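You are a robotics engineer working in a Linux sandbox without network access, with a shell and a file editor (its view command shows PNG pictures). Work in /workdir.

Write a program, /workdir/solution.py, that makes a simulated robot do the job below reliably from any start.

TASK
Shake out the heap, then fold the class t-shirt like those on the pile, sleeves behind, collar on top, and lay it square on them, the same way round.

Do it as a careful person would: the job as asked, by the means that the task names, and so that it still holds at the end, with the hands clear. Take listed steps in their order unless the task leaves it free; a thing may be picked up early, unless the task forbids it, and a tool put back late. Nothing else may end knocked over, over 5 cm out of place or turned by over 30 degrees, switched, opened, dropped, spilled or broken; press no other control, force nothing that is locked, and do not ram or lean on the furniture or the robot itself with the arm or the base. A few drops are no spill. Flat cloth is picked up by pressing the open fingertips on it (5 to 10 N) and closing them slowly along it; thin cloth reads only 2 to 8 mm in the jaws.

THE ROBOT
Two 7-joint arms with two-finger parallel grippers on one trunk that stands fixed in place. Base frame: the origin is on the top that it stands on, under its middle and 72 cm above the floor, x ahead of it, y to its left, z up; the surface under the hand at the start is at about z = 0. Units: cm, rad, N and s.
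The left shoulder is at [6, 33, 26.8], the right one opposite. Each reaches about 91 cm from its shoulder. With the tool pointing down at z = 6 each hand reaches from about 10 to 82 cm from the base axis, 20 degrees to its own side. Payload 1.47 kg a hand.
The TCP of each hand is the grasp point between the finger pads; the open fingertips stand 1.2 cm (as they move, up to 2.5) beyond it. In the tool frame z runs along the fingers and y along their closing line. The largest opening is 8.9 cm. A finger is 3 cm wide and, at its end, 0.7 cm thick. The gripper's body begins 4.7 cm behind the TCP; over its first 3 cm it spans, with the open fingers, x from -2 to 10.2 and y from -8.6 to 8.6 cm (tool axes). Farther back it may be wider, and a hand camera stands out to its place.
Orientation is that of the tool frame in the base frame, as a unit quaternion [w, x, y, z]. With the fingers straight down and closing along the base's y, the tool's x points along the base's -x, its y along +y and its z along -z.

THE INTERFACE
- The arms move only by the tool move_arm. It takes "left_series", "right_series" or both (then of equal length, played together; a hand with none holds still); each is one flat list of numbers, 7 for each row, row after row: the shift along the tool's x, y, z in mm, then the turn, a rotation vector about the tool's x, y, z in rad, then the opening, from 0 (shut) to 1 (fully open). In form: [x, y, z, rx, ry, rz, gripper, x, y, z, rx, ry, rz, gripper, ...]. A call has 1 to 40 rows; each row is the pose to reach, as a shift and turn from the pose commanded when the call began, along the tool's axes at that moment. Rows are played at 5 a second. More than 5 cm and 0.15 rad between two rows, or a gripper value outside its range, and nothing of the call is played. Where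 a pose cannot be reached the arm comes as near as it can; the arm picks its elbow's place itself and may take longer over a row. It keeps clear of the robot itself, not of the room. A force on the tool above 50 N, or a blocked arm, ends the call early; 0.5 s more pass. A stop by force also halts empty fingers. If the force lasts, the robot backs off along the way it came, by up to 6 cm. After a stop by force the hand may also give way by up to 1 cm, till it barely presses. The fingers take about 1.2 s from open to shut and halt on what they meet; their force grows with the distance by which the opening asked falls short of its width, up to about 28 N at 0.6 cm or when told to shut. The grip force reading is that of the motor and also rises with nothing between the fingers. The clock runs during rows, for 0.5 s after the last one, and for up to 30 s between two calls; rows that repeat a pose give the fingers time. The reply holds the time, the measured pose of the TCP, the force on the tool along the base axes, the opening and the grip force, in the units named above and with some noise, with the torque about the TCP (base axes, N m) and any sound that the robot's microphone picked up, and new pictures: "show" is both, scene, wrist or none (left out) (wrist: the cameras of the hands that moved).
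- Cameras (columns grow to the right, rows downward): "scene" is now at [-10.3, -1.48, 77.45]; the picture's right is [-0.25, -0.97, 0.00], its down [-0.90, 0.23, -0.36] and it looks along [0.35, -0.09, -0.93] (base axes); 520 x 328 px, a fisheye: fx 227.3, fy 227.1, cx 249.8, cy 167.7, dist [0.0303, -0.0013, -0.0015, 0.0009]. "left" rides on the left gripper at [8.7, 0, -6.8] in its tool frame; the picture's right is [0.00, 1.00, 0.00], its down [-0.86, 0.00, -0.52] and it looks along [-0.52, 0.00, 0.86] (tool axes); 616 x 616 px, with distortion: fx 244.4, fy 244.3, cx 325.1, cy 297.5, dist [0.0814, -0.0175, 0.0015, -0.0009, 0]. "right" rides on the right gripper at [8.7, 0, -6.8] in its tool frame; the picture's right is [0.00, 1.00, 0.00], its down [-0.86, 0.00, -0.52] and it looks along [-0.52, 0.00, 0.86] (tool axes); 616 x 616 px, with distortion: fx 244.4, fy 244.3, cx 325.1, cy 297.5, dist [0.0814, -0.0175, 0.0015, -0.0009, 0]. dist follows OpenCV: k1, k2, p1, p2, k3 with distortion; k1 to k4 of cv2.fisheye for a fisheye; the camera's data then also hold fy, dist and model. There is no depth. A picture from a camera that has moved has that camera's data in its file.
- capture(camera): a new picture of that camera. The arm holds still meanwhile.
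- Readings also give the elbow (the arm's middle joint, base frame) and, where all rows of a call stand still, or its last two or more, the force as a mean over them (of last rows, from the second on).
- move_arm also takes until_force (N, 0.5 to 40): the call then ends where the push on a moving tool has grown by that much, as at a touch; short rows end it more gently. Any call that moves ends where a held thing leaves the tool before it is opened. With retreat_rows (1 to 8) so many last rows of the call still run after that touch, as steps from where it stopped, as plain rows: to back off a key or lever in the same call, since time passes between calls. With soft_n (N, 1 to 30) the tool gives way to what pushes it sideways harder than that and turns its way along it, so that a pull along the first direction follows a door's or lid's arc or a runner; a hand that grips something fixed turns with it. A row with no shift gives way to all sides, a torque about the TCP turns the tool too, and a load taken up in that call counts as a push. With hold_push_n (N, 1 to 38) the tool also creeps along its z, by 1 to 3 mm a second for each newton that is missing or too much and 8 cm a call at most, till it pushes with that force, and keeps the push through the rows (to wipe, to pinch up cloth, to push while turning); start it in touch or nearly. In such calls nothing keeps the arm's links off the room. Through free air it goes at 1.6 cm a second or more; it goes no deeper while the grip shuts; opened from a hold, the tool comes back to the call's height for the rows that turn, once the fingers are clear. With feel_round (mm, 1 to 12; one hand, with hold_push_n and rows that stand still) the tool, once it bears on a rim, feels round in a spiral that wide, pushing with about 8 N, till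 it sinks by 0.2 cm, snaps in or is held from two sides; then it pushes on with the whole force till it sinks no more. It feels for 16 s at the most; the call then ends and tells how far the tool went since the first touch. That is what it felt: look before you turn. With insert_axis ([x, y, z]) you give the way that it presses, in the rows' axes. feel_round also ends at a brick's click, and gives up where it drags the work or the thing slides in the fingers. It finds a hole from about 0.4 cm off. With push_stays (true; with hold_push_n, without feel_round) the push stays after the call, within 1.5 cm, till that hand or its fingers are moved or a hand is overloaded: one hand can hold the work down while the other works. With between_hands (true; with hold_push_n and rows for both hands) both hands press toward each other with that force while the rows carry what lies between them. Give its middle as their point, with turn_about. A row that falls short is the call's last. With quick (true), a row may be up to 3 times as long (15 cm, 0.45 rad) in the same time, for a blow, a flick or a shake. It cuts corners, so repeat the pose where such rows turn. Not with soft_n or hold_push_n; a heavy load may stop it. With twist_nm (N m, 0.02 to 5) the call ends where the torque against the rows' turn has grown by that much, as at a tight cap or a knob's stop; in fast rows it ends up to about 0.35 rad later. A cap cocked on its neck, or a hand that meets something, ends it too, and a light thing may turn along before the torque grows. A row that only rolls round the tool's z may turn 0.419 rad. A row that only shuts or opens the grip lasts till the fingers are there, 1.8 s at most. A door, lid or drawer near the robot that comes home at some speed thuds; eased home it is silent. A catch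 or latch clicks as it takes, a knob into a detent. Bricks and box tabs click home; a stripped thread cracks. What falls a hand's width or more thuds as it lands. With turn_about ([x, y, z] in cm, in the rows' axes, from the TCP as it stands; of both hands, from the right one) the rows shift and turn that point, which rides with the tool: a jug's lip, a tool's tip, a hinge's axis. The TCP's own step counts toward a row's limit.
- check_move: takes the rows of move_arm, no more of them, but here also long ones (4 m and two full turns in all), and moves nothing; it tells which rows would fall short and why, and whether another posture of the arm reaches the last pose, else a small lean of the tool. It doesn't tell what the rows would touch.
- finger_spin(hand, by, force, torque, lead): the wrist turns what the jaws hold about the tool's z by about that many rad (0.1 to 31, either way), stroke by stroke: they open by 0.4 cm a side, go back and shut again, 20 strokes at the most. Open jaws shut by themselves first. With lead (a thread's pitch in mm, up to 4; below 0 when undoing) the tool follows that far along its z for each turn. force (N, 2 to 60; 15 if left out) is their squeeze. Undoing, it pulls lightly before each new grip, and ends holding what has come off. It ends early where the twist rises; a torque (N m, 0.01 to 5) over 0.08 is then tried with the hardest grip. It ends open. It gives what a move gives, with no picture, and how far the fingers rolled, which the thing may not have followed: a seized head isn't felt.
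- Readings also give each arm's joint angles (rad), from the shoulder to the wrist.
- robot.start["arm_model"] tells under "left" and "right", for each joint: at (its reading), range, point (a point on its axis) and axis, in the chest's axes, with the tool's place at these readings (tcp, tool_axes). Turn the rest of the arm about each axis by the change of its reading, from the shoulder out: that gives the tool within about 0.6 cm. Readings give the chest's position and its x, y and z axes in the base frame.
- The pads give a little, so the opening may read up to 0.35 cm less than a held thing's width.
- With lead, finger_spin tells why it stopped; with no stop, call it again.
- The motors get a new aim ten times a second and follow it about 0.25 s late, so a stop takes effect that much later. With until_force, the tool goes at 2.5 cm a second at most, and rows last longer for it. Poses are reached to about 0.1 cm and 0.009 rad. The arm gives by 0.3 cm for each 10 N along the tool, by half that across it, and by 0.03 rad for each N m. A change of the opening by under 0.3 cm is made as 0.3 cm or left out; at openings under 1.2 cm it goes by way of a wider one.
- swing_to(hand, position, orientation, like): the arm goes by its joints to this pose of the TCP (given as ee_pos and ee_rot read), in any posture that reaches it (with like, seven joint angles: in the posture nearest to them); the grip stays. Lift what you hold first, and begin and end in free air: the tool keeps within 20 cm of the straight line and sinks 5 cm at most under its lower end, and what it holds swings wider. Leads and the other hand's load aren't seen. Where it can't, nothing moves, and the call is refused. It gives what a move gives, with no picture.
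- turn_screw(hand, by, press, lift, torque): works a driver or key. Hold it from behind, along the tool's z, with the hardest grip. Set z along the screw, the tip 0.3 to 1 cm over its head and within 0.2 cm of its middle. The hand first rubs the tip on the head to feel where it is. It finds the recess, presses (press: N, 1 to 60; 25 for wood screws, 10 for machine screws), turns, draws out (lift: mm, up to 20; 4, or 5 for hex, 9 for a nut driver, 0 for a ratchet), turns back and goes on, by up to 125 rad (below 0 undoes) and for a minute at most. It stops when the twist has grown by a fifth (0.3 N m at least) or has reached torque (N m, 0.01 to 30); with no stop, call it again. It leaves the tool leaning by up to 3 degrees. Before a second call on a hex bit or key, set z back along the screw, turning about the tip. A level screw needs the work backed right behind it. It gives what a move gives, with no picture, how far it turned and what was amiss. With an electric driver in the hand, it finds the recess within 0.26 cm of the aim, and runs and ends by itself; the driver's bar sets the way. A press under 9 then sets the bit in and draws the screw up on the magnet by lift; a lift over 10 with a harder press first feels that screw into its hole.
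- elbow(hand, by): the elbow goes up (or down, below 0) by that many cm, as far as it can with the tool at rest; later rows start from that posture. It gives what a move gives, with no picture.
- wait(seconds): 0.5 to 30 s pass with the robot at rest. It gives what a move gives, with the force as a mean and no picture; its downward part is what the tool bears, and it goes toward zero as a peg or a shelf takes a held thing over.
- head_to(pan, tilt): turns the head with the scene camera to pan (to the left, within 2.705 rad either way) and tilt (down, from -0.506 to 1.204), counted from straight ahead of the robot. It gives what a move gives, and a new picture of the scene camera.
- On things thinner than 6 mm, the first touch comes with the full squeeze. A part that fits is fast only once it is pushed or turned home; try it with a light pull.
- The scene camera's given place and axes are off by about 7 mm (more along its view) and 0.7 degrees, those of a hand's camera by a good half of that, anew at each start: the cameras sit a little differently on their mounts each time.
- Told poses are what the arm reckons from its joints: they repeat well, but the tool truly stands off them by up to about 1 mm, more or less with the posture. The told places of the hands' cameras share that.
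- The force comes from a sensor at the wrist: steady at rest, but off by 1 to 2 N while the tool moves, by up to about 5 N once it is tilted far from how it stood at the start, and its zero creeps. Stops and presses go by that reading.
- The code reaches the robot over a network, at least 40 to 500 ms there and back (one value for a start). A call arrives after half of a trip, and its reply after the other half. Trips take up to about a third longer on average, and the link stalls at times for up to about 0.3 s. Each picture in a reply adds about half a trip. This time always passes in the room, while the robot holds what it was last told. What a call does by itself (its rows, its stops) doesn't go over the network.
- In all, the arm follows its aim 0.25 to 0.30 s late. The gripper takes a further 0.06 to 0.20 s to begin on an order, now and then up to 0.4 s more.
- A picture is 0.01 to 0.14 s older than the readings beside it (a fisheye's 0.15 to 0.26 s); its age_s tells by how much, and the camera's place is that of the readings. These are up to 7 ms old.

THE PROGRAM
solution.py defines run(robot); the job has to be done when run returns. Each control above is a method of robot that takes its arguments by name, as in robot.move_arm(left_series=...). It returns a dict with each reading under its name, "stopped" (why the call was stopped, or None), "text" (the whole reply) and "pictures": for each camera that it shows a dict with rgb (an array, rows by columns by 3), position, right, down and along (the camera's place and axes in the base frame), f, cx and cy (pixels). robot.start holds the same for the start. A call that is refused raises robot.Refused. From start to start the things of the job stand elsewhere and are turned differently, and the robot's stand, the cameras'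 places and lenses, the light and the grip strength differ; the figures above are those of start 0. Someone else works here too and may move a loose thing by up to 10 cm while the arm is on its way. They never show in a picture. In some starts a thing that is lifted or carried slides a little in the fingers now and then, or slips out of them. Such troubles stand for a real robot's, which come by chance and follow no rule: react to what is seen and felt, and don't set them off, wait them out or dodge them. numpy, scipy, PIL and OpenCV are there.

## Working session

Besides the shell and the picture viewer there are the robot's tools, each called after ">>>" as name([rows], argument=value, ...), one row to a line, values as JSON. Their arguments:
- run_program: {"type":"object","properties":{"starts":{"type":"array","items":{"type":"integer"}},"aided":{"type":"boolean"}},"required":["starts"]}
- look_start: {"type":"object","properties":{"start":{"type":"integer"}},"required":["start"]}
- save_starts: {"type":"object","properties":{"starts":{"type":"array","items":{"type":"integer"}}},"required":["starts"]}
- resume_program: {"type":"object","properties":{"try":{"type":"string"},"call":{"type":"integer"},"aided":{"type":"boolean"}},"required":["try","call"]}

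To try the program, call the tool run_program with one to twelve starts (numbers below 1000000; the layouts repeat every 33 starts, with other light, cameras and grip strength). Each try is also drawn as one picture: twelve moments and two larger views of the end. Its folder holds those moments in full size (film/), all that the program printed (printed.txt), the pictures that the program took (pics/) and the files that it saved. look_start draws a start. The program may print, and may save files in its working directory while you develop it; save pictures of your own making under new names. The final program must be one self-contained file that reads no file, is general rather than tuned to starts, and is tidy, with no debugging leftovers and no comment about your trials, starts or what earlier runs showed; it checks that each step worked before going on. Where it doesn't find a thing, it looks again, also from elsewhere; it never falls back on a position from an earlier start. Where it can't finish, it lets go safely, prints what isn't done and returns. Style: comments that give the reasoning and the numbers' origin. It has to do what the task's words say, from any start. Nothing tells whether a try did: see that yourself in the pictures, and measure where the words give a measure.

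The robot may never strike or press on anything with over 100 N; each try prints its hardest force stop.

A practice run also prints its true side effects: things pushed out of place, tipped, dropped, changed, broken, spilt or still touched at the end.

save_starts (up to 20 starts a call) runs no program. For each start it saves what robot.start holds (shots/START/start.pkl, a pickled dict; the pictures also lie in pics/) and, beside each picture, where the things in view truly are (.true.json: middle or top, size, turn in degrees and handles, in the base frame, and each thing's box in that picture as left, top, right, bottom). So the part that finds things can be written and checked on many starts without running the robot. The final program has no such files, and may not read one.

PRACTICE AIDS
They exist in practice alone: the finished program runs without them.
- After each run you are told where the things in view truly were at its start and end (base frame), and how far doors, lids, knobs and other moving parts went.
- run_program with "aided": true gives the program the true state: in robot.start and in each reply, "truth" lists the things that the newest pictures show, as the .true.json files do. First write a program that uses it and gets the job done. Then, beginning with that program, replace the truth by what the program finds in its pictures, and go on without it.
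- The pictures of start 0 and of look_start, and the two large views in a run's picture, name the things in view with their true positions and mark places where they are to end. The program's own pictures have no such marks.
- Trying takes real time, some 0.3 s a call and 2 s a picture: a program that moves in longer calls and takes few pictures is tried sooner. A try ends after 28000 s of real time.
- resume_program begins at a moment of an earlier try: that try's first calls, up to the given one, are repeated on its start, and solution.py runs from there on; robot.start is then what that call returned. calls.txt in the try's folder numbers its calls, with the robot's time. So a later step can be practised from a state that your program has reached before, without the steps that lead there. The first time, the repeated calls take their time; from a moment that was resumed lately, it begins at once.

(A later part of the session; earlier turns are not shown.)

```bash
cd /workdir; cat src/c_room.py src/d_hands.py
```

```text
# ---------------------------------------------------------------- the robot's bulk

# From the arm model: shoulder to elbow, elbow to wrist, and the wrist's offset from the hand's axis.
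UPPER_ARM, FOREARM, WRIST_OFFSET = 29.8, 35.1, 7.6
# Balls (tool axes, radius) that cover the fingers, the gripper's body, the camera and the flange.
HAND_BALLS = np.array([[0, 0, -1, 2.6], [0, 4.6, -7.5, 3.4], [0, -4.6, -7.5, 3.4], [7.5, 0, -7.5, 3.6], [0, 3, -13, 4.2],
                       [0, -3, -13, 4.2], [5, 0, -12, 3.4], [0, 0, -19, 5.0], [0, 0, -24.7, 5.2]])
# The head stands on a post, a bar along x some 10 cm up, and a thin mast that leans back.
MAST_BALLS = np.array([[0, 0, 3, 4.8]] + [[x, 0, 9.5, 3.3] for x in (-8.5, -4, 0, 4.6)]
                      + [[-1 - 0.22 * (z - 11.5), 0, z, 2.4] for z in range(14, 72, 4)] + [[-16, 0, 79, 9]])
POST_RADIUS, PEDESTAL_RADIUS = 4.3, 6.5
# Parts of an arm's balls: the hand, all that swings about, the part round the shoulder, the pedestal.
ON_HAND, SWINGING, ON_BASE, ON_PEDESTAL = slice(0, 9), slice(0, 15), slice(15, None), slice(-3, None)


def wrist(hand, q):
    """The wrist's middle: it lies beside the hand's axis, toward the shoulder."""
    end, down = flange(q), fingers(q)
    outward = at_height(along(bearing(hand, end)), 0)
    return end - WRIST_OFFSET * unit(outward - down * np.sum(outward * down, -1, keepdims=True))


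def elbow_up(hand, place):
    """The upper arm's slope and the elbow's inner angle, with the elbow up and the wrist at a place."""
    off = place - SHOULDER[hand]
    span = np.linalg.norm(off, axis=-1) + 1e-9
    bend = np.arccos(np.clip((UPPER_ARM ** 2 + span ** 2 - FOREARM ** 2) / (2 * UPPER_ARM * span), -1, 1))
    inner = np.arccos(np.clip((UPPER_ARM ** 2 + FOREARM ** 2 - span ** 2) / (2 * UPPER_ARM * FOREARM), -1, 1))
    return np.arcsin(off[..., 2] / span) + bend, inner


def upright_joints(hand, q):
    """The joint angles with the arm in one upright plane; the constants are the links' cranks."""
    slope, inner = elbow_up(hand, wrist(hand, q))
    shoulder, elbow, angle = np.pi / 2 - slope - 0.177, np.pi - inner + 0.4, bearing(hand, flange(q))
    pitch = np.pi - elbow - shoulder - q[LEAN] @ along(angle)
    return [float(joint) for joint in (-SIDES[hand] * angle, shoulder, 0, elbow, 0, pitch, SIDES[hand] * roll(hand, q))]


def arm_balls(hand, q):
    """Balls (x, y, z, radius) over an arm with its elbow up."""
    (tcp, axes), shoulder, joint = tool_frame(q), SHOULDER[hand], wrist(hand, q)
    outward, slope = along(bearing(hand, joint)), elbow_up(hand, joint)[0]
    elbow = shoulder + UPPER_ARM * at_height(outward * np.cos(slope)[..., None], np.sin(slope))
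    aside = at_height(left_of(outward), 0)
    links = [joint + (elbow - joint) * t for t in (0, 0.25, 0.5, 0.75, 1)] + [elbow + (shoulder - elbow) / 3]
    # The shoulder's housing bulges to the sides.
    links += [shoulder + (elbow - shoulder) * t + aside * b for t, b in ((1 / 3, 5), (1 / 3, -5), (0, 3.5), (0, -3.5))]
    links += [np.broadcast_to(at_height(shoulder, z), tcp.shape) for z in (17, 9, 2)]
    radii = np.r_[HAND_BALLS[:, 3], 5.5, 5.5, 6, 6, 7, 7, [7.5] * 4, [PEDESTAL_RADIUS] * 3]
    middles = np.concatenate([tcp[..., None, :] + HAND_BALLS[:, :3] @ np.swapaxes(axes, -1, -2), np.stack(links, -2)], -2)
    return np.concatenate([middles, np.broadcast_to(radii[:, None], middles.shape[:-1] + (1,))], -1).astype(np.float32)


def gap(balls, others):
    """The least distance between two sets of balls."""
    a, b = balls[..., :3], np.swapaxes(others[..., :3], -1, -2).astype(np.float32)
    squares = np.sum(a * a, -1, keepdims=True) + np.sum(b * b, -2, keepdims=True) - 2 * (a @ b)
    return ((np.sqrt(np.abs(squares)) - others[..., None, :, 3].astype(np.float32)).min(-1) - balls[..., 3]).min(-1)


def reaching(hand, q):
    """The poses with the fingers swung outward where the upright hand would not get that far."""
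    lack = np.linalg.norm(wrist(hand, q) - SHOULDER[hand], axis=-1) - (UPPER_ARM + FOREARM - 6)
    tilt = np.clip(lack / 20, 0, np.interp(q[..., Z], [1, 10], [0.25, 0.7]))  # 1 rad gains about 20 cm
    return changed(q, lean=q[..., LEAN] + tilt[..., None] * along(bearing(hand, q)))


# ---------------------------------------------------------------- the table

def is_cloth(colours):
    """The shirts are teal, with far less red than green; wood, robot and print have more."""
    return colours[..., 0] < -0.25


class Table:
    """The table's top as a rectangle, and which of its sides have something higher beside them."""

    OVERHANG = 3.0  # a counter's slab may stand out over the table by about 2 cm

    def __init__(self, views):
        """views: (picture of the head camera, balls of the robot as it stood)."""
        grid = Grid((0, 0), 110, 1.0)
        points = at_height(grid.xy, 0)
        # The robot stands on the table, so the strips beside its mast show the table's colour.
        sample = (np.abs(grid.xy[..., 0]) < 12) & (np.abs(np.abs(grid.xy[..., 1]) - 15) < 6)
        wood, shown, bright = (np.zeros(sample.shape) for _ in range(3))
        for pic, balls in views:
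            colours, seen = log_colours(pic, points)
            seen &= ~behind(pic["position"], points, balls) & ~ndimage.binary_dilation(is_cloth(colours), iterations=3)
            if np.count_nonzero(sample & seen) < 30:
                continue
            off = colours - np.median(colours[sample & seen], 0)
            wood += seen & np.all(np.abs(off) < [0.07, 0.1, 0.45], -1)
            bright += seen & (off[..., 2] > -0.2)
            shown += seen
        known = shown > 0
        labels, _ = ndimage.label(ndimage.binary_opening(wood > 0.4 * shown, np.ones((3, 3))))
        places, is_top = grid.xy[known], (np.isin(labels, labels[sample]) & (labels > 0))[known]
        angle = max(np.arange(0, np.pi / 2, 0.05), key=lambda a: self.fit(places[::5], is_top[::5], a)[0])
        angle = max(angle + np.arange(-0.04, 0.045, 0.008), key=lambda a: self.fit(places, is_top, a)[0])
        self.normals = along(angle + np.arange(4) * np.pi / 2)
        self.limits = self.fit(places, is_top, angle)[1]
        self.walls = []
        beyond = places @ self.normals.T - self.limits
        for side in range(4):
            abreast, out = np.delete(beyond, side, 1).max(1) < -3, beyond[:, side]
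            # Floor and cupboard fronts are dark. A higher top is bright, and from the head it
            # appears some 15 cm farther out than it stands.
            band = abreast & (out > 12) & (out < 30)
            if band.any() and np.mean(bright[known][band] > 0) > 0.7:
                self.walls.append(side)
                # Only a narrow dark gap parts it from the table, and its colour may be much the same.
                for back in np.arange(-10, 0, 0.5):
                    strip = abreast & (np.abs(out - back) < 0.5)
                    if np.count_nonzero(strip) > 15 and is_top[strip].mean() < 0.55:
                        self.limits[side] += back
                        break

    @staticmethod
    def fit(places, is_top, angle):
        """The sides, one after the other, go where they take in most table and least else."""
        out = places @ along(angle + np.arange(4) * np.pi / 2).T
        votes, limits = np.where(is_top, 1.0, -1.0), np.full(4, 28.0)
        for side in list(range(4)) * 2:
            inside = np.all(np.delete(out - limits, side, 1) < 0, 1)
            sums = np.cumsum(np.histogram(out[inside, side], np.arange(0, 150, 0.5), weights=votes[inside])[0])
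            limits[side] = 0.5 * (np.argmax(sums) + 1)
        return votes[np.all(out < limits, 1)].sum(), limits

    def inside(self, xy):
        """Distance to the nearest edge, below zero off the table."""
        return (self.limits - np.asarray(xy)[..., :2] @ self.normals.T).min(-1)

    def from_walls(self, xy):
        distances = self.limits - self.OVERHANG - np.asarray(xy)[..., :2] @ self.normals.T
        return distances[..., self.walls].min(-1, initial=99.0)


# ---------------------------------------------------------------- finding room

class Frame:
    """A place and heading on the table, or arrays of them; local points are (ahead, to the left, up)."""

    def __init__(self, origin, angle):
        self.origin, self.angle = np.asarray(origin, float)[..., :2], np.asarray(angle, float)

    def __getitem__(self, which):
        return Frame(self.origin[which], self.angle[which])

    def place(self, local):
        local = np.asarray(local, float)
        spread = (...,) + (None,) * (local.ndim - 1) + (slice(None),)
        ahead = along(self.angle)[spread]
        xy = self.origin[spread] + ahead * local[..., :1] + left_of(ahead) * local[..., 1:2]
        return xy if local.shape[-1] == 2 else at_height(xy, local[..., 2])

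    def local(self, xy):
        off, ahead = np.asarray(xy, float)[..., :2] - self.origin, along(self.angle)
        return np.stack([off @ ahead, off @ left_of(ahead)], -1)

    def ways(self, local):
        """The hands' local ways in the base frame."""
        turned = Frame(0 * self.origin, self.angle)
        return {h: facing(h, pose(self.place(way[:, TIP]), way[:, TURN] + self.angle[..., None],
                                  turned.place(way[:, LEAN]), way[:, OPENING])) for h, way in local.items()}


class Pile:
    """The top of the pile; its frame lies in the middle and heads toward the collar."""

    def __init__(self, frame, length, width, height):
        self.frame, self.length, self.width, self.height = frame, length, width, height

    def outside(self, xy):
        """Distance from the pile's outline, below zero over the pile."""
        off = np.abs(self.frame.local(xy)) - [self.length / 2, self.width / 2]
        return np.linalg.norm(np.maximum(off, 0), axis=-1) + np.minimum(off.max(-1), 0)

    def hides(self, eye, points):
        """Which points lie under or behind the pile, seen from the eye; its lower shirts may stand out 1 cm."""
        rays = (eye - points) / (eye[2] - points[..., 2:])
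        return np.any([self.outside(points + rays * np.maximum(z - points[..., 2:], 0)) < 1.2
                       for z in np.linspace(0, self.height, 4)], 0)


class Room:
    """Margins in cm: above zero, a hand or a piece of cloth has room where it is to go."""

    def __init__(self, table):
        self.table, self.pile = table, None

    def for_arm(self, hand, q, balls):
        radius, bottom = balls[..., 3], balls[..., 2] - balls[..., 3]
        # Over a wall the edge is free from 22 cm up; farther in, things may stand up to 42 cm.
        wall = self.table.from_walls(balls) - radius + np.interp(bottom, [20, 24, 34, 40, 44], [0, 10, 15, 16, 60])
        below = bottom
        if self.pile:
            beside, above = np.maximum(self.pile.outside(balls), 0), np.maximum(balls[..., 2] - self.pile.height, 0)
            below = np.minimum(below, np.hypot(beside, above) - radius)
        joint = wrist(hand, q)
        span, inward = np.linalg.norm(joint - SHOULDER[hand], axis=-1), -SIDES[hand] * bearing(hand, joint)
        return [wall[..., SWINGING].min(-1), below[..., 1:ON_HAND.stop].min(-1),
                gap(balls[..., ON_HAND, :], MAST_BALLS), gap(balls[..., ON_HAND.stop:SWINGING.stop, :], MAST_BALLS),
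                gap(balls[..., ON_HAND, :], balls[..., ON_BASE.start + 2:, :]) + 1,
                # The wrist keeps 2.5 cm short of a stretched arm, and the elbow folds no nearer than 10.5 cm.
                np.minimum(UPPER_ARM + FOREARM - 2.5 - span, span - 10.5),
                # The first joint ends at 3.05 rad, and the arm gets behind the robot on the mast's side only.
                30 * np.minimum(2.95 - inward, 1.6 + inward),
                20 * (2.85 - np.abs(roll(hand, q))),  # the last joint's range
                20 * (0.95 - np.linalg.norm(q[..., LEAN], axis=-1))]

    def for_arms(self, ways):
        """The margins of each kind, along the last axis; a hand that is left out counts as parked."""
        balls = {h: arm_balls(h, way) for h, way in ways.items()}
        margins = [margin for h, way in ways.items() for margin in self.for_arm(h, way, balls[h])]
        for h in ways:
            parked = np.array([[*SHOULDER[OTHER[h]][:2], z, r] for z, r in ((5, 7), (16, 7), (27, 11), (37, 12))])
            margins.append(gap(balls[h][..., SWINGING, :], balls.get(OTHER[h], parked)))
        return np.stack(np.broadcast_arrays(*margins), -1)

    def for_sliding(self, xy):
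        """Cloth that is pushed along flat keeps on the table and off the walls, the robot's feet and the pile."""
        margins = [self.table.from_walls(xy) + Table.OVERHANG - 1, self.table.inside(xy) + 2,
                   np.linalg.norm(xy, axis=-1) - POST_RADIUS, self.pile.outside(xy) - 0.5]
        return np.minimum.reduce(margins + [np.linalg.norm(xy - SHOULDER[h][:2], axis=-1) - PEDESTAL_RADIUS for h in HANDS])

    def for_hanging(self, xy):
        """Hanging cloth also meets the bar under the mast, and it swings."""
        from_bar = np.hypot(xy[..., 0] - np.clip(xy[..., 0], -7.5, 3.5), xy[..., 1]) - 4.5
        margins = [self.table.from_walls(xy) + Table.OVERHANG - 1, self.pile.outside(xy) - 4,
                   np.minimum(from_bar, 4 * from_bar)]  # the bar is narrow, but cloth cannot pass through it
        return np.minimum.reduce(margins + [np.linalg.norm(xy - SHOULDER[h][:2], axis=-1) - 7 for h in HANDS])

    def for_laying(self, xy):
        return np.minimum(self.for_hanging(xy), self.table.inside(xy) + 1)

    def for_stage(self, frames, options):
        """The best margin among options, each {hand: local way}."""
        return np.max([self.for_arms({h: reaching(h, way) for h, way in frames.ways(option).items()}).min((-1, -2))
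                       for option in options], 0)

    def best_frame(self, fit, heart, stages, middle, within, cost, enough=4.0):
        """Where a piece of work has most room at least cost; its local point heart lies near middle.

        fit gives the cloth's margin for frames; each stage is a list of options for the hands.
        """
        def rate(frames):
            penalty, margin = cost(frames), np.minimum(fit(frames), enough)
            for count, options in zip([1000] + [300] * len(stages), stages):
                keep = np.argsort(penalty - margin, kind="stable")[:count]
                frames, penalty = frames[keep], penalty[keep]
                margin = np.minimum(margin[keep], self.for_stage(frames, options))
            order = np.argsort(penalty - margin, kind="stable")
            return frames[order], margin[order]

        def spread(middles, angles, shifts, turns):
            off = np.stack(np.meshgrid(shifts, shifts, turns, indexing="ij"), -1).reshape(-1, 3)
            angles = (angles[:, None] + off[:, 2]).ravel()
            return Frame((middles[:, None] + off[:, :2]).reshape(-1, 2) - Frame((0, 0), angles).place(heart), angles)

        frames, _ = rate(spread(np.array([middle[:2]], float), np.zeros(1),
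                                np.arange(-within, within + 1, 4.0), np.arange(0, 2 * np.pi, np.pi / 12)))
        frames, margin = rate(spread(frames[:8].place(heart), frames.angle[:8], [-1.4, 0, 1.4], [-0.1, -0.05, 0, 0.05, 0.1]))
        return frames[0], float(margin[0])


def ease(ways, margins, give, enough):
    """Bends the hands' ways smoothly till they have enough room; returns them and the price of the bending.

    give: for each pose, the shift and rise (cm), the turn, and the lean toward the camera's side and
    across it (rad) that are each worth 1 cm of room.
    """
    seed = np.array(list(ways.values()))
    count, ahead = seed.shape[1], along(seed[..., TURN])
    shift, rise, turn, pitch, side = np.broadcast_to(give, (count, 5)).T[..., None]
    kinds = [pose(shift * [1, 0, 0]), pose(shift * [0, 1, 0]), pose(rise * UP), pose(turn=turn[:, 0]),
             pose(lean=pitch * ahead), pose(lean=side * left_of(ahead))]
    moves = np.array([kind * only[:, None, None] for kind in kinds if kind.any() for only in np.eye(len(ways))])
    knots = min(count, 8)
    bumps = np.exp(-(np.linspace(0, knots - 1, count)[:, None] - np.arange(knots)) ** 2)

    def bent(amounts):
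        return seed + np.einsum("mhsd,sm->hsd", moves, bumps @ amounts.reshape(knots, -1))

    def lack(plans):
        return np.maximum(enough - margins(dict(zip(ways, np.moveaxis(plans, -3, 0)))), 0)

    def slopes(amounts):
        # A pose's room depends on that pose alone, so one trial for each kind of move serves all poses.
        lacks = lack(bent(amounts) + 0.03 * np.r_[0 * moves[:1], moves])
        by_knot = np.einsum("msg,sk->sgkm", (lacks[1:] - lacks[0]) / 0.03, bumps)
        return np.vstack([by_knot.reshape(-1, len(amounts)), np.eye(len(amounts))])

    amounts = optimize.least_squares(lambda a: np.r_[lack(bent(a)).ravel(), a], np.zeros(knots * len(moves)),
                                     slopes, max_nfev=14, ftol=0.02).x
    return dict(zip(ways, bent(amounts))), float(np.sum(amounts ** 2) / knots)


# ---------------------------------------------------------------- the hands at work

PINCH_SPAN = 3.0
# How readily a pose gives way (see ease): at a pinch both fingertips have to meet the cloth together.
AT_PINCH, WITH_CLOTH, IN_THE_AIR = (0, 0, 0.12, 0.15, 0.04), (0, 0, 0.3, 0.35, 0.3), (4, 4, 0.6, 0.3, 0.3)


class Setback(Exception):
    """A step has not worked; the job goes on from what is then seen."""


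def from_pinch(count):
    """The give of a way that begins with a pinch."""
    return np.array([AT_PINCH] + [WITH_CLOTH] * (count - 1))


class Hands(Arms):
    def __init__(self, robot):
        super().__init__(robot)
        self.room, self.holding = None, set()

    def arrived(self, ways):
        return all(np.linalg.norm((self.where(h) - np.atleast_2d(way)[-1])[TIP]) < 2 for h, way in ways.items())

    def move(self, ways, **options):
        """Like go, and makes sure that the hands arrived and still hold what they held."""
        went = self.go(ways, **options)
        self.check_grips()
        if "until_force" not in options and not (went and self.arrived(ways)):
            raise Setback(self.now["stopped"] or "a hand fell short of where it was sent")

    def check_grips(self):
        lost = {h for h in self.holding if self.width(h) < 0.08}  # one layer reads 0.2 cm
        self.holding -= lost
        if lost:
            raise Setback(f"the cloth is not in the {' and '.join(sorted(lost))} hand")

    def margins(self, ways):
        return self.room.for_arms({**{h: self.where(h) for h in self.holding}, **ways})

    def choose(self, options, costs=0.0, give=WITH_CLOTH, enough=2.0, tries=4, margins=None):
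        """Of options, each {hand: way}, the one with most room for least cost, eased where it needs it.

        Returns its number, its ways and its room.
        """
        def rate(ways):
            rooms = np.minimum(margins(ways).min(-1), enough)
            return rooms.min() + rooms.mean(), rooms.min()

        margins = margins or self.margins
        rolled = [sum(abs(way[0, TURN] - self.where(h)[TURN]) for h, way in option.items()) for option in options]
        costs = np.add(costs, 0.1 * np.array(rolled))
        scores, rooms = np.transpose([rate(option) for option in options])
        k = np.argmax(scores - costs)
        best = (scores[k] - costs[k], k, options[k], rooms[k])
        # Easing wins back most of the room that an option lacks, so its cost counts for more.
        for k in np.argsort(costs - 0.3 * scores)[:tries]:
            if 2 * enough - costs[k] > best[0] + 0.5:
                ways, price = ease(options[k], margins, give, enough)
                score, room = rate(ways)
                if score - price - costs[k] > best[0]:
                    best = (score - price - costs[k], k, ways, room)
        return best[1:]

    def parked(self, hand):
        """Folded up beside its own shoulder, on the side where the hand is now."""
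        angle = SIDES[hand] * (0.2 if abs(bearing(hand, flange(self.where(hand)))) < np.pi / 2 else -2.8)
        return pose(at_height(SHOULDER[hand][:2] + 24 * along(angle), 43), angle, opening=PINCH_SPAN)

    @staticmethod
    def route(hand, start, goal, height, level=0.0, tucked=None, passing=None):
        """Corners of a way up to height, across at level and down: poses with (bearing, radius) for (x, y).

        tucked is the radius, and passing the roll, at which the hand goes between its pedestal and the mast.
        """
        keys = np.array([start] * 4 + [goal] * 4)
        off = flange(keys)[:, :2] - SHOULDER[hand][:2]
        keys[:, 0], keys[:, 1], keys[:, TURN] = heading(off), np.linalg.norm(off, axis=1), roll(hand, keys)
        keys[1:7, Z] = np.maximum(keys[1:7, Z], height)
        keys[3:5, Z] = np.maximum(keys[3:5, Z], level)
        if tucked:
            keys[2:6, 1], keys[2:6, Z], keys[2:6, LEAN] = tucked, np.maximum(keys[2:6, Z], 29), 0
            keys[3:5, TURN] = keys[3:5, TURN] if passing is None else passing
        # The farther out, the lower the hand must be held.
        highest = np.sqrt(np.maximum(60 ** 2 - (keys[:, 1] - WRIST_OFFSET) ** 2, 150)) + 27 * (1 + fingers(keys)[:, 2])
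        keys[1:7, Z] = np.minimum(keys[:, Z], highest)[1:7]
        return keys

    @staticmethod
    def rows_through(routes):
        """The routes as ways with about 5 cm or 0.3 rad from row to row."""
        keys = np.array(list(routes.values()))
        legs = np.diff(keys, axis=1)
        radius = np.maximum(keys[:, 1:, 1], keys[:, :-1, 1])
        needs = [np.sqrt((legs[..., 0] * radius) ** 2 + legs[..., 1] ** 2 + legs[..., Z] ** 2) / 5, np.abs(legs[..., 0]) / 0.25,
                 np.abs(legs[..., 0] + legs[..., TURN]) / 0.3, np.linalg.norm(legs[..., LEAN], axis=-1) / 0.15]
        counts = np.ceil(np.max(needs, (0, 1)) - 0.02)
        times = np.concatenate([[0]] + [leg + np.arange(1, count + 1) / count for leg, count in enumerate(counts)] + [[7]])
        ways = {}
        for hand, route in routes.items():
            rows = resampled(route, times)
            angle, radius = rows[:, 0].copy(), rows[:, 1:2].copy()
            rows[:, :2] = 0
            rows[:, :2] = SHOULDER[hand][:2] + radius * along(angle) - flange(rows)[:, :2]
            ways[hand] = changed(rows, turn=rows[:, TURN] + angle)
        return ways

    def find_way(self, starts, goals, height):
        """The way with most room for the hands in goals, and how much less it has than it could."""
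        still = {h: q for h, q in starts.items() if h not in goals}
        ends = self.room.for_arms({**still, **{h: np.array([starts[h], goals[h]]) for h in goals}}).min()
        enough, found = min(ends, 2.0), []  # no way has more room than its ends
        tucks = [(hands, radius, passing) for hands in {*((h,) for h in goals), tuple(goals)}
                 for radius, passing in ((21.0, None), (18.0, None), (19.0, -np.pi / 2), (19.0, np.pi / 2))]
        for level, (hands, *tuck) in [(z, ((), None)) for z in (0, 21, 32, 42)] + [(z, t) for z in (29, 41) for t in sorted(tucks, key=str)]:
            ways = self.rows_through({h: self.route(h, starts[h], goals[h], height, level, *tuck * (h in hands)) for h in goals})
            margins = self.room.for_arms({**still, **ways}).min(-1)
            if margins.min() > enough - 0.5:
                return ways, 0.0
            found.append((np.sum(np.maximum(enough - margins, 0) ** 2), margins.min(), ways))
        best = max((entry[1:] for entry in found), key=lambda entry: entry[0])
        for _, _, seed in sorted(found, key=lambda entry: entry[0])[:3]:
            lows = np.array([way[:, Z] for way in seed.values()])
            count = lows.shape[1]
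            # The ends stay where they are, a hand near the table goes straight up or down, and none sinks.
            from_ends = np.minimum(np.arange(count), count - 2 - np.arange(count))
            free = np.clip(from_ends / 3, 0, 1) * np.clip(lows.min(0) / 10, 0, 1)

            def margins(ways):
                sunk = [way[..., Z] - np.minimum(low, height) + 2 for way, low in zip(ways.values(), lows)]
                return np.concatenate([self.room.for_arms({**still, **ways}), np.stack(sunk, -1)], -1)

            ways = ease(seed, margins, np.outer(free, IN_THE_AIR), 2.0)[0]
            best = max(best, (margins(ways).min(), ways), key=lambda entry: entry[0])
            if best[0] > enough - 1:
                break
        return best[1], enough - best[0]

    def travel(self, goals, height=9.0):
        """Takes hands to poses by a way that has room; an empty hand with nothing to do is parked."""
        goals = dict(goals)
        for idle in set(HANDS) - set(goals) - self.holding:
            if np.linalg.norm((self.parked(idle) - self.where(idle))[TIP]) > 1:
                goals[idle] = self.parked(idle)
        orders = [[goals]] if goals else [[]]
        if len(goals) == 2:
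            # In turn; or one of them makes way for the other first.
            orders += [[{h: goals[h]}, {OTHER[h]: goals[OTHER[h]]}] for h in HANDS]
            orders += [[{h: self.parked(h)}, {OTHER[h]: goals[OTHER[h]]}, {h: goals[h]}] for h in HANDS if h not in self.holding]
        best = (np.inf, [])
        for order in orders:
            places, lack, legs = {h: self.where(h) for h in HANDS}, 0.0, []
            for part in order:
                ways, short = self.find_way(places, part, height)
                places.update(part)
                lack = max(lack, short, -self.room.for_arms(places).min() * (part is not order[-1]))
                legs.append(ways)
                if lack > best[0]:
                    break
            best = min(best, (lack, legs), key=lambda entry: entry[0])
            if best[0] < 1.2:
                break
        if best[0] > 3.5:
            raise Setback("there is no room for the hands to pass")
        for ways in best[1]:
            self.follow(ways)

    def follow(self, ways):
        """Plays ways from their second row on, and sets the arms upright after each 0.9 rad round their bases."""
        rounds = np.max([np.cumsum(np.abs(np.diff(bearing(h, flange(way))))) for h, way in ways.items()], 0)
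        high = np.flatnonzero(np.min([way[:, Z] for way in ways.values()], 0) > 8)
        stops = {*(np.flatnonzero(np.diff(rounds // 0.9)) + 1), len(rounds)}
        if len(high) and high[-1] > 0 and rounds[-1] % 0.9 > 0.4:
            stops.add(high[-1])
        first = 0
        for stop in sorted(stops):
            self.move({h: way[first + 1:stop + 1] for h, way in ways.items()}, step=8, quick=True)
            self.straighten(*ways)
            first = stop

    def straighten(self, *hands):
        """Rows turn the third joint along with the first, till the elbow lies on its side; a swing undoes that."""
        for hand in hands:
            q = self.where(hand)
            if abs(self.now[hand + "_joint angles"][2]) > 0.25 and q[Z] > 7:
                try:
                    self.call("swing_to", hand=hand, position=self.now[hand + "_ee_pos"],
                              orientation=self.now[hand + "_ee_rot"], like=upright_joints(hand, q))
                except self.robot.Refused:
                    pass

    def pinch(self, poses, span=PINCH_SPAN, inward=None):
        """Presses the open fingertips on the cloth with 7 N and closes them slowly along it.

        A hand that comes up empty tries once more, wider and a little toward the place inward.
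        """
        for last in (False, True):
            self.travel({h: changed(q + pose(0.3 * UP), opening=span) for h, q in poses.items()})
            openings = np.r_[span, span, np.arange(span - 0.7, 0.8, -0.7), 0]
            self.play({h: changed(self.where(h), opening=openings) for h in poses}, hold_push_n=7)
            self.holding |= set(poses)
            empty = [h for h in poses if self.width(h) < 0.08]
            if last or not empty or inward is None:
                break
            self.let_go(*empty, rise=6.0)
            poses = {h: poses[h] + pose(at_height(1.5 * unit(inward - poses[h][:2]), 0)) for h in empty}
            span += 1
        self.check_grips()

    def let_go(self, *hands, rise=8.0, span=PINCH_SPAN):
        """Opens the fingers and draws them back along their length, or straight up where that has more room."""
        self.holding -= set(hands)
        if hands:
            now = {h: changed(self.where(h), opening=span) for h in hands}
            options = [{h: np.array([q, q + pose(rise * (UP * upward - fingers(q) * (1 - upward)))]) for h, q in now.items()}
                       for upward in (0, 1)]
            self.move(self.choose(options, [0, 0.2], tries=0)[1])

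    def shake(self, direction):
        """Three jerks of 7 cm to each side, each with a drop of 4 cm."""
        jerks = [at_height(7 * s * direction, -dip) for s, dip in ((1, 0), (-1, 4), (1, 0), (-1, 4), (1, 0), (0, 0), (0, 0))]
        self.play({h: self.where(h) + pose(jerks) for h in self.holding}, quick=True)
        self.check_grips()
```

```bash
cd /workdir; cat src/e_eyes.py src/f_open.py src/g_lay.py
```

```text
# ---------------------------------------------------------------- looking about

def patch(back, front, half):
    """Points over a rectangle in a frame."""
    return np.array([(a, b) for a in np.linspace(back, front, 7) for b in np.linspace(-half, half, 7)])


class Eyes(Hands):
    def __init__(self, robot):
        super().__init__(robot)
        self.last_seen = None

    def in_the_way(self, *hands):
        """The mast below the head, the arms' pedestals and these arms, with 1.5 cm for the model's error."""
        arms = [arm_balls(h, self.where(h)) + [0, 0, 0, 1.5] if h in hands else arm_balls(h, self.where(h))[ON_PEDESTAL]
                for h in HANDS]
        return np.concatenate(arms + [MAST_BALLS[MAST_BALLS[:, 2] < 58]])

    def look_round(self):
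        """Three pictures with the head bent down as far as it goes cover the whole table."""
        pans = (2.2, 0.0, -2.2) if self.now["head pan, tilt"][0] > 0 else (-2.2, 0.0, 2.2)
        pictures = {pan: self.call("head_to", pan=pan, tilt=1.2)["pictures"]["scene"] for pan in pans}
        return [(pictures[pan], self.in_the_way(*HANDS)) for pan in (0.0, -2.2, 2.2)]

    def cloth_on_table(self, sights):
        """The points of every piece of cloth that the head's pictures show on the table, but for a known pile."""
        view = View(sights, (0, 0), height=3.0, half=84.0, cell=0.5, pile=self.room.pile)
        return [view.grid.xy[piece] for piece in view.pieces(self.room.table.inside(view.grid.xy) > -4)]

    def viewpoint(self, points, hands, level=0.0):
        """The hand, and its pose, whose camera shows most of points; and the share that it shows."""
        points, middle, best = at_height(points, level), points.mean(0), (-np.inf, None, None, 0.0)
        shifts = np.r_[[[0, 0]], 7 * along(QUARTERS), 14 * along(QUARTERS + np.pi / 4), 21 * along(QUARTERS)]
        poses = np.array([pose(at_height(middle + shift - 3 * along(turn), z + level), turn, opening=PINCH_SPAN)
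                          for shift in shifts for z in (23, 33) for turn in np.arange(8) * np.pi / 4])
        forward = along(poses[:, TURN])
        eyes = poses[:, TIP] + at_height(8.7 * forward, 6.8 + FINGER)
        rays = points - eyes[:, None]
        ahead = np.sum(rays[..., :2] * forward[:, None], -1) / -rays[..., 2]
        aside = np.sum(rays[..., :2] * left_of(forward)[:, None], -1) / -rays[..., 2]
        in_field = (ahead < 0.34) & (ahead > -0.66) & (np.abs(aside) < 0.9)  # tangents of the field above the fingers
        slant = np.hypot(ahead, aside).mean(1)
        blocks = self.in_the_way(*self.holding)
        for hand in hands:
            now, own = self.where(hand), facing(hand, poses[:, None])[:, 0]
            cost = (0.15 * slant + 0.002 * own[:, Z] + 0.01 * np.abs(own - now)[:, TURN]
                    + 0.0005 * np.linalg.norm((own - now)[:, TIP], axis=1))
            usable = np.flatnonzero(self.margins({hand: own}).min(-1) > 1.5)
            for k in usable[np.argsort(cost[usable] - in_field[usable].mean(1))][:25]:
                share = np.mean(in_field[k] & ~behind(eyes[k], points, blocks))
                if share - cost[k] > best[0]:
                    best = (share - cost[k], hand, own[k], share)
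        return best[1:]

    def photograph(self, hand, q):
        self.travel({hand: q})
        return self.picture(hand)

    def look(self, expected, level=0.5, whole=True, needed=True):
        """The shirt from above, near the expected points, as a View with its mask and points."""
        sights, wanted, middle, pile = [], expected, expected.mean(0), self.room.pile
        for _ in range(3):
            hand, q, share = self.viewpoint(wanted, [h for h in HANDS if h not in self.holding])
            if share < 0.3 and (sights or not hand):
                break
            sights.append((self.photograph(hand, q), self.in_the_way(OTHER[hand])))
            view = View(sights, middle, level, half=40.0, pile=pile)
            pieces = view.pieces(self.room.table.inside(view.grid.xy) > -8)
            if not pieces and not needed:
                return None
            if not pieces:
                raise Setback("the shirt is not where it was expected")
            nearness = np.exp(-np.sum((view.grid.xy - middle) ** 2, -1) / 400)
            view.mask = max(pieces, key=lambda piece: nearness[piece].sum())
            view.points = view.grid.xy[view.mask]
            self.last_seen = view.points[::len(view.points) // 200 + 1]
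            # Where the cloth runs out of the picture, another one is taken.
            beyond = (ndimage.distance_transform_edt(~view.mask) < 3) & ~view.seen & (pile.outside(view.grid.xy) > 2.5)
            if not whole or view.area(beyond) < 2:
                break
            wanted = view.grid.xy[(ndimage.distance_transform_edt(~beyond) < 16) & ~view.seen][::40]
        if not sights:
            raise Setback("no hand can be brought over the shirt")
        return view

    def measure_pile(self, points):
        """Two pictures a hand's width apart: the top lies at the height where they agree."""
        for _ in range(3):
            middle = points.mean(0)
            hand, q, _ = self.viewpoint(middle + 14 * along(np.arange(12) * np.pi / 6), HANDS, level=3.0)
            if not hand:
                return None
            first = self.photograph(hand, q)
            steps = [{hand: q + pose([at_height(9 * along(angle), 0)])} for angle in q[TURN] + QUARTERS[1::2]]
            second = self.photograph(hand, self.choose(steps, tries=0)[1][hand][0])
            spots = Grid(middle, 7.0, 0.2).xy

            def agreement(z):
                a, b = (log_colours(pic, at_height(spots, z))[0].reshape(-1, 3) for pic in (first, second))
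                return np.corrcoef((a - a.mean(0)).ravel(), (b - b.mean(0)).ravel())[0, 1]

            height = max(np.arange(1, 16, 0.2), key=agreement)
            view = View([(first, ())], middle, height)
            pieces = view.pieces()
            if not pieces:
                return None
            mask = min(pieces, key=lambda piece: np.linalg.norm(view.grid.xy[piece].mean(0) - middle))
            points = view.grid.xy[mask]
            centre, angle, length, width = box(points)
            picture = view.orange() & mask
            if np.linalg.norm(centre - middle) < 5 and view.seen[ndimage.binary_dilation(mask, iterations=2)].all():
                if view.area(hull(mask)) < 0.88 * length * width or view.area(picture) < 8:
                    return None
                # The print is on the chest, so it lies toward the fold and away from the collar.
                if (view.grid.xy[picture].mean(0) - centre) @ along(angle) > 0:
                    angle += np.pi
                return Pile(Frame(centre, wrap(angle)), length, width, height)
        return None

    def survey(self):
        """Draws the arms in, then finds the table, the pile and the heap."""
        self.go({h: way[1:] for h, way in self.rows_through(
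            {h: self.route(h, self.where(h), self.parked(h), 43) for h in HANDS}).items()}, step=8, quick=True)
        self.straighten(*HANDS)
        sights = self.look_round()
        self.room = Room(Table(sights))
        pieces = self.cloth_on_table(sights)
        pieces.sort(key=lambda points: -len(points) / np.prod(box(points)[2:]))  # the pile is the squarest
        for k, points in enumerate(pieces):
            self.room.pile = self.measure_pile(points)
            if self.room.pile:
                self.last_seen = max(pieces[:k] + pieces[k + 1:], key=len)[::5]
                return
        raise Setback("no pile of folded shirts is to be seen")


# ---------------------------------------------------------------- opening the shirt out

# Tracks as (ahead, height) in a frame: what hangs is laid down behind hands that sink as fast as they advance.
DRAW = np.array([(-2.0, 47.0), (30.0, 12.0)])  # 50 cm: from a sleeve's tip to the far corner of the hem
DROP = np.array([(-2.0, 39.0), (32.0, 2.0)])  # a shirt taken just anywhere hangs 25 to 45 cm
SPREAD = np.array([(-2.0, 36.0), (28.0, 1.8)])  # 36 cm: from the sleeves' tips down to the hem
SPAN, HEM = 41.0, 27.0  # between pinches at the sleeves' tips, and at the hem's corners
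INSET = 1.6  # a pinch lies this far inside the cloth's edge
ON_CLOTH = 0.1  # the height of one layer
EIGHTHS = np.arange(8) * np.pi / 4
IN_OR_OUT = [(a, b) for a in (0, np.pi) for b in (0, np.pi)]
ANY_WAY = [(a, b) for a in QUARTERS for b in QUARTERS]


def beside(track, aside=0.0, turn=0.0):
    """A track as a local way."""
    return pose([(ahead, aside, z) for ahead, z in track], turn)


def abreast(track, half, side, turns):
    """Local ways of both hands, the left one on the given side; turns count from facing each other."""
    return {h: beside(track, s * side * half, turn - s * side * np.pi / 2) for (h, s), turn in zip(SIDES.items(), turns)}


def at_row(ways, rows):
    return {h: way[rows] for h, way in ways.items()}


def joined(*parts):
    return {h: np.vstack([part[h] for part in parts]) for h in parts[0]}


def swing(start, goal):
    """Ways of two hands with cloth between them: they rise first, and their distance changes evenly."""
    shares, risen = np.array([0, 0.25, 0.5, 0.75, 1]), [0.5, 0.8, 1, 1, 1]
    spans = [(poses["left"] - poses["right"])[:2] for poses in (start, goal)]
    angles = heading(spans[0]) + shares * wrap(heading(spans[1]) - heading(spans[0]))
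    halves = np.interp(shares, [0, 1], np.linalg.norm(spans, axis=1))[:, None] / 2 * along(angles)
    ways = {h: resampled([start[h], goal[h]], shares) for h in HANDS}
    middles = (ways["left"] + ways["right"])[:, :2] / 2
    return {h: changed(ways[h], tip=at_height(middles + s * halves, np.interp(risen, [0, 1], [start[h][Z], goal[h][Z]])))
            for h, s in SIDES.items()}


class Opener(Eyes):
    def find_zone(self):
        """The middle of the widest free part of the table that both hands can work on."""
        grid = Grid((0, 0), 70, 2.0)
        free = self.room.for_laying(grid.xy) > 0
        for hand in HANDS:
            q = pose(at_height(grid.xy, 7), bearing(hand, grid.xy))
            free &= self.room.for_arms({hand: q}).min(-1) > -5
        return grid.xy[np.unravel_index(np.argmax(ndimage.distance_transform_edt(free)), free.shape)]

    def place_for(self, cloth, stages, cost=lambda frames: 0 * frames.angle):
        """The frame in the zone where cloth, given by local points, and the stages of the hands have most room."""
        return self.room.best_frame(lambda frames: self.room.for_laying(frames.place(cloth)).min(-1) + 1,
                                    cloth.mean(0), stages, self.zone, 20, cost)

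    def plan_opening(self):
        self.zone = self.find_zone()
        plans = []
        for side in (1, -1):
            stages = [[abreast(finer(SPREAD, 2), SPAN / 2, side, turns) for turns in ANY_WAY[::5][:1] + ANY_WAY[7::6]],
                      [abreast([(0, ON_CLOTH)], HEM / 2, side, turns) for turns in IN_OR_OUT]]
            plans.append((*self.place_for(np.r_[patch(-3, 14, 15), patch(14, 30, 22)], stages), side))
        frame, _, side = max(plans, key=lambda plan: plan[1])
        self.spreading = frame, side
        self.drawing = {}
        for hand, s in SIDES.items():
            # Best drawn toward the side where the hand will be when the shirt is spread.
            toward = frame.angle + s * side * np.pi / 2
            stages = [[{hand: beside(finer(DRAW, 2), turn=turn)} for turn in QUARTERS],
                      [{hand: beside(DRAW[1:], turn=turn), OTHER[hand]: beside([(-6, ON_CLOTH), (1, ON_CLOTH)], turn=other)}
                       for turn in QUARTERS[::2] for other in QUARTERS[1::2]]]
            self.drawing[hand] = self.place_for(patch(-9, 32, 8), stages, lambda frames: np.abs(wrap(frames.angle - toward)))[0]

    @staticmethod
    def grips(hand, tip, outward, inset=INSET):
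        """One-pose ways that pinch a corner, each with a cost: the jaws take it best closing along the way out."""
        place = at_height([tip - inset * outward], ON_CLOTH)
        return [(facing(hand, pose(place, heading(outward) + turn)), 1.2 * np.cos(turn) ** 2) for turn in EIGHTHS]

    def take_corner(self, corners, inward, inset=INSET, span=PINCH_SPAN):
        """Pinches one of the corners, the first if there is room, with a free hand; returns that hand."""
        options, costs = zip(*[({hand: way}, cost + 1.5 * rank) for hand in HANDS if hand not in self.holding
                               for rank, place in enumerate(corners) for way, cost in self.grips(hand, *place, inset)])
        _, ways, room = self.choose(options, costs, AT_PINCH)
        if room < -1:
            raise Setback("no hand has room at the shirt's corner")
        self.pinch(at_row(ways, 0), span, inward)
        return next(iter(ways))

    def take_corners(self, corners, inward):
        """Pinches a corner with each hand at once; False where there is no room for that."""
        options, costs = zip(*[({"left": left, "right": right}, left_cost + right_cost)
                               for left, left_cost in self.grips("left", *corners["left"])
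                               for right, right_cost in self.grips("right", *corners["right"])])
        _, ways, room = self.choose(options, costs, AT_PINCH)
        if room > -0.5:
            self.pinch(at_row(ways, 0), inward=inward)
        return room > -0.5

    def draw_out(self, hand, track):
        """Shakes the hanging shirt and lays it out lengthwise, so that what hung lowest lies farthest back."""
        frame, track = self.drawing[hand], np.vstack([(track[0, 0], DRAW[0, 1] + 2), finer(track, 4)])
        options = [frame.ways({hand: beside(track, turn=turn)}) for turn in EIGHTHS]
        # With its camera away from the far end, the hand leaves most room for the other one.
        way = self.choose(options, 0.5 * (1 - np.cos(EIGHTHS)))[1][hand]
        self.travel({hand: way[0]}, height=DRAW[0, 1] + 6)
        self.shake(along(frame.angle))
        self.move({hand: way[1:]})

    def take_diagonal(self, view):
        """What hangs lowest is a true corner; hung by that, the lowest is the corner diagonally across."""
        angle = box(view.points)[1]
        ends = [corner(view.points, along(angle + turn)) for turn in QUARTERS[[0, 2, 1, 3]]]
        hand = self.take_corner(ends, view.points.mean(0), inset=2.5, span=4.0)
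        self.draw_out(hand, DROP)
        for _ in range(3):
            frame, held = self.drawing[hand], self.where(hand)
            if held[Z] > DROP[1, 1] + 2:
                self.move({hand: changed(held, tip=frame.place([DROP[1, 0], 0, DROP[1, 1]]))})
            self.let_go(hand)
            view = self.look(frame.place(patch(0, 34, 10)))
            hand = self.take_corner([farthest(view.points, frame.place([60, 0]))], view.points.mean(0))
            self.draw_out(hand, DRAW)
            frame = self.drawing[hand]
            view = self.look(frame.place(patch(-12, 14, 9)), whole=False, needed=False)
            if view and frame.local(view.points)[:, 0].min() < 3:
                points = view.points[frame.local(view.points)[:, 0] < 15]
                self.take_corner([farthest(points, frame.place([40, 0]))], points.mean(0))
                return
        raise Setback("the shirt does not hang out to its full length")

    def spread(self):
        """Stretches the shirt between the hands, shakes it and lays it down; returns where they let go."""
        frame, side = self.spreading
        now = {h: self.where(h) for h in HANDS}
        apart = min(np.linalg.norm((now["left"] - now["right"])[:2]), SPAN - 7)
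        options = []
        for turns in ANY_WAY:
            wide = frame.ways(abreast(np.vstack([SPREAD[0] + 4, finer(SPREAD, 4)]), SPAN / 2, side, turns))
            slack = {h: changed(wide[h][0], tip=frame.place(way[0, TIP]))
                     for h, way in abreast(SPREAD[:1] + 4, apart / 2, side, turns).items()}
            options.append(joined(swing(now, slack), wide))
        costs = [0.3 * sum(abs(ways[h][-1, TURN] - now[h][TURN]) for h in HANDS) for ways in options]
        _, ways, room = self.choose(options, costs)
        if room < -2:
            raise Setback("there is no room to lift the shirt with both hands")
        self.move(at_row(ways, slice(5)))
        # A pull of 4 N tells that the cloth is taut, and is well below what tears it out of a pinch.
        self.move(at_row(ways, 5), until_force=4)
        if self.now["stopped"]:
            span = (self.where("left") - self.where("right"))[TIP]
            inward = pose(unit(span) * (SPAN + 3 - np.linalg.norm(span)) / 2)
            ways = {h: ways[h] - s * inward for h, s in SIDES.items()}
            self.move(at_row(ways, 5))
        self.shake(along(frame.angle))
        self.move(at_row(ways, slice(6, None)))
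        self.let_go(*HANDS)
        return {h: way[-1, :2] for h, way in ways.items()}

    @staticmethod
    def find_hem(points):
        """A straight edge of the hem's length with square corners, as a frame toward the collar and that length."""
        found = []
        for angle in np.arange(24) * np.pi / 12:
            corners = [corner(points, along(angle + s * 0.75 * np.pi))[0] for s in (1, -1)]
            edge = Frame(np.mean(corners, 0), heading(corners[0] - corners[1]) - np.pi / 2)
            local, length = edge.local(points), np.linalg.norm(corners[0] - corners[1])
            if not HEM - 3 < length < HEM + 7 or local[:, 0].max() < 16:
                continue
            outline = [local[np.abs(local[:, 1] - b) < 1, 0].min(initial=9) for b in np.linspace(-0.42, 0.42, 9) * length]
            sides = [(s * local[np.abs(local[:, 0] - a) < 1, 1]).max(initial=0) - length / 2 for a in (3, 6, 9) for s in (1, -1)]
            if np.abs(outline).max() < 3 and np.abs(sides).max() < 4.5:
                found.append((np.abs(outline).mean() + np.abs(sides).mean() + 0.2 * abs(length - HEM - 3.5), edge, length))
        return min(found, key=lambda hem: hem[0])[1:] if found else None

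    def open_out(self, view):
        """From any heap to a shirt whose hem lies straight; returns the view of it."""
        self.take_diagonal(view)
        frame, covered = self.spreading[0], 0.0
        for _ in range(4):
            held = self.spread()
            view = self.look(frame.place(patch(-5, 30, 21)))
            if self.find_hem(view.points):
                return view
            # Held by a sleeve and the far corner of the hem, the shirt trails its other sleeve,
            # which lies nearer to the hem's corner: so the far end and that tip are the two sleeves.
            tip, middle = corner(view.points, -along(frame.angle)), view.points.mean(0)
            hand = max(held, key=lambda h: np.linalg.norm(held[h] - tip[0]))
            near = view.points[np.linalg.norm(view.points - held[hand], axis=1) < 6]
            opened, covered = view.area(view.mask) > 1.08 * covered, view.area(view.mask)
            if not (opened and len(near) and self.take_corners({hand: farthest(near, middle), OTHER[hand]: tip}, middle)):
                self.take_diagonal(view)
                covered = 0.0
        self.spread()
        return self.look(frame.place(patch(-5, 30, 21)))


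# ---------------------------------------------------------------- laying it flat

# Tracks for the hem, by the side that the left hand is on. The first pose is for shaking; then the collar
# is brought to the table, which it meets at the frame's origin, and the shirt is laid down over 39 cm.
# Where the hands come toward the robot, the shirt is drawn up over the table's edge.
LAYS = {1: np.array([(6, 44.3), (-2, 43.3), (1, 39.3), (19, 21.3), (39, 0.5)]),
        -1: np.array([(18, 44.3), (6, 41.3), (-4, 30.3), (-4, 26.3), (8, 19.3), (39, 0.5)])}
HALF_SHIRT = np.array([(2, 4), (4, 14), (6, 17.5), (8, 21), (15, 19), (15, 15), (21, 15), (27, 15), (33, 15), (39, 15), (39, 5)])
SHIRT = np.r_[HALF_SHIRT, HALF_SHIRT * [1, -1], patch(5, 37, 9)]  # its points as it is laid


def squared(points, frame, first=0.15, last=0.85):
    """The frame set on the cloth's rear edge and along its middle line; and the cloth's length and width.

    The middle line is taken between these shares of its length.
    """
    local = frame.local(points)
    stations = local[:, 0].min() + np.ptp(local[:, 0]) * np.linspace(first, last, 9)
    right, left = edges(local, stations)
    slope, offset = np.polyfit(stations, (left + right) / 2, 1)
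    frame, width = Frame(frame.place([0, offset]), frame.angle + np.arctan(slope)), np.median(left - right)
    back, front = edges(frame.local(points)[:, ::-1], np.linspace(-0.4, 0.4, 9) * width)
    return Frame(frame.place([np.nanmedian(back), 0]), frame.angle), np.nanmax(front) - np.nanmedian(back), width


class Layer(Opener):
    def plan_laying(self):
        self.laying = {}
        for side, track in LAYS.items():
            def cost(frames):
                line = frames.place([(-3, b) for b in np.linspace(-16, 16, 7)])
                over_table = np.maximum(self.room.table.inside(line[..., 1:-1, :]).max(-1) + 0.5, 0)
                return np.maximum(1 - self.room.for_hanging(line).min(-1), 0) + (side < 0) * over_table

            stages = [[abreast(track, HEM / 2, side, turns) for turns in IN_OR_OUT]]
            # One hand or the other has to get at the sleeves and at the hem's corners to fold them in.
            stages += [[{h: pose([(a, s * outer, ON_CLOTH), (a, s * inner, ON_CLOTH)], turn)} for h in HANDS for turn in QUARTERS]
                       for s in (1, -1) for a, outer, inner in ((9, 19.5, 0), (38, 14, 6))]
            self.laying[side] = self.place_for(SHIRT, stages, cost)[0]

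    def lay_by_hem(self, view, edge, length):
        """Lifts the shirt by the corners of its hem, shakes it and lays it down on its print; returns the view of it."""
        half, face_up = length / 2 - 1.9, view.area(view.orange() & view.mask) > 8
        options, sides = [], []
        for side in (1, -1):
            # The face that lay below comes to look back from the hem; the face that looks ahead is laid below.
            laid = side if face_up else -side
            for turns in IN_OR_OUT:
                start = edge.ways(abreast([(INSET, ON_CLOTH)], half, side, turns))
                lay = self.laying[laid].ways(abreast(finer(LAYS[laid], 2), half, laid, turns))
                for h in HANDS:
                    turned = start[h][0, TURN] + wrap(lay[h][0, TURN] - start[h][0, TURN])
                    lay[h] = changed(lay[h], turn=turned)
                ways = joined(start, swing(at_row(start, 0), at_row(lay, 0)), at_row(lay, slice(1, None)))
                options.append({h: facing(h, way) for h, way in ways.items()})
                sides.append(laid)
        longest = max(len(option["left"]) for option in options)
        options = [{h: resampled(way, np.arange(longest)) for h, way in option.items()} for option in options]
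        k, ways, room = self.choose(options, give=from_pinch(longest))
        if room < -2.5:
            raise Setback("there is no room to lift the shirt by its hem")
        frame = self.laying[sides[k]]
        self.pinch(at_row(ways, 0), inward=edge.place([15, 0]))
        self.move(at_row(ways, slice(1, 6)))
        self.straighten(*HANDS)
        self.shake(along(frame.angle))
        self.move(at_row(ways, slice(6, None)))
        self.let_go(*HANDS)
        return self.look(frame.place(SHIRT))

    def lies_flat(self, view, edge):
        """The shirt's frame on its hem, its length and its width, if it lies smooth and with its print below."""
        frame, length, width = squared(view.points, edge, 0.08, 0.5)
        right, left = edges(frame.local(view.points), np.linspace(0.05, 0.85, 17) * length)
        outer = np.array([left, -right]) - width / 2
        # A T-shirt is about 1.35 times as long as its body is wide, and as wide as that up to its shoulders.
        whole = 1.27 < length / width < 1.48 and np.abs(outer[:, :10]).max() < 2 and outer[:, 10:].min() > -1.8
        if whole and abs(width - HEM - 3.5) < 2.5 and view.area(view.orange() & view.mask) < 2:
            return frame, length, width
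        return None

    def lay_flat(self, view):
        """From any heap to the shirt lying flat on its print; returns the view, and what lies_flat gives."""
        lays = 0
        for _ in range(8):
            hem = self.find_hem(view.points)
            flat = hem and lays and self.lies_flat(view, hem[0])
            if flat:
                return view, *flat
            if hem and lays < 3:
                view, lays = self.lay_by_hem(view, *hem), lays + 1
            else:
                view, lays = self.open_out(view), 0
        raise Setback("the shirt does not come to lie flat")
```

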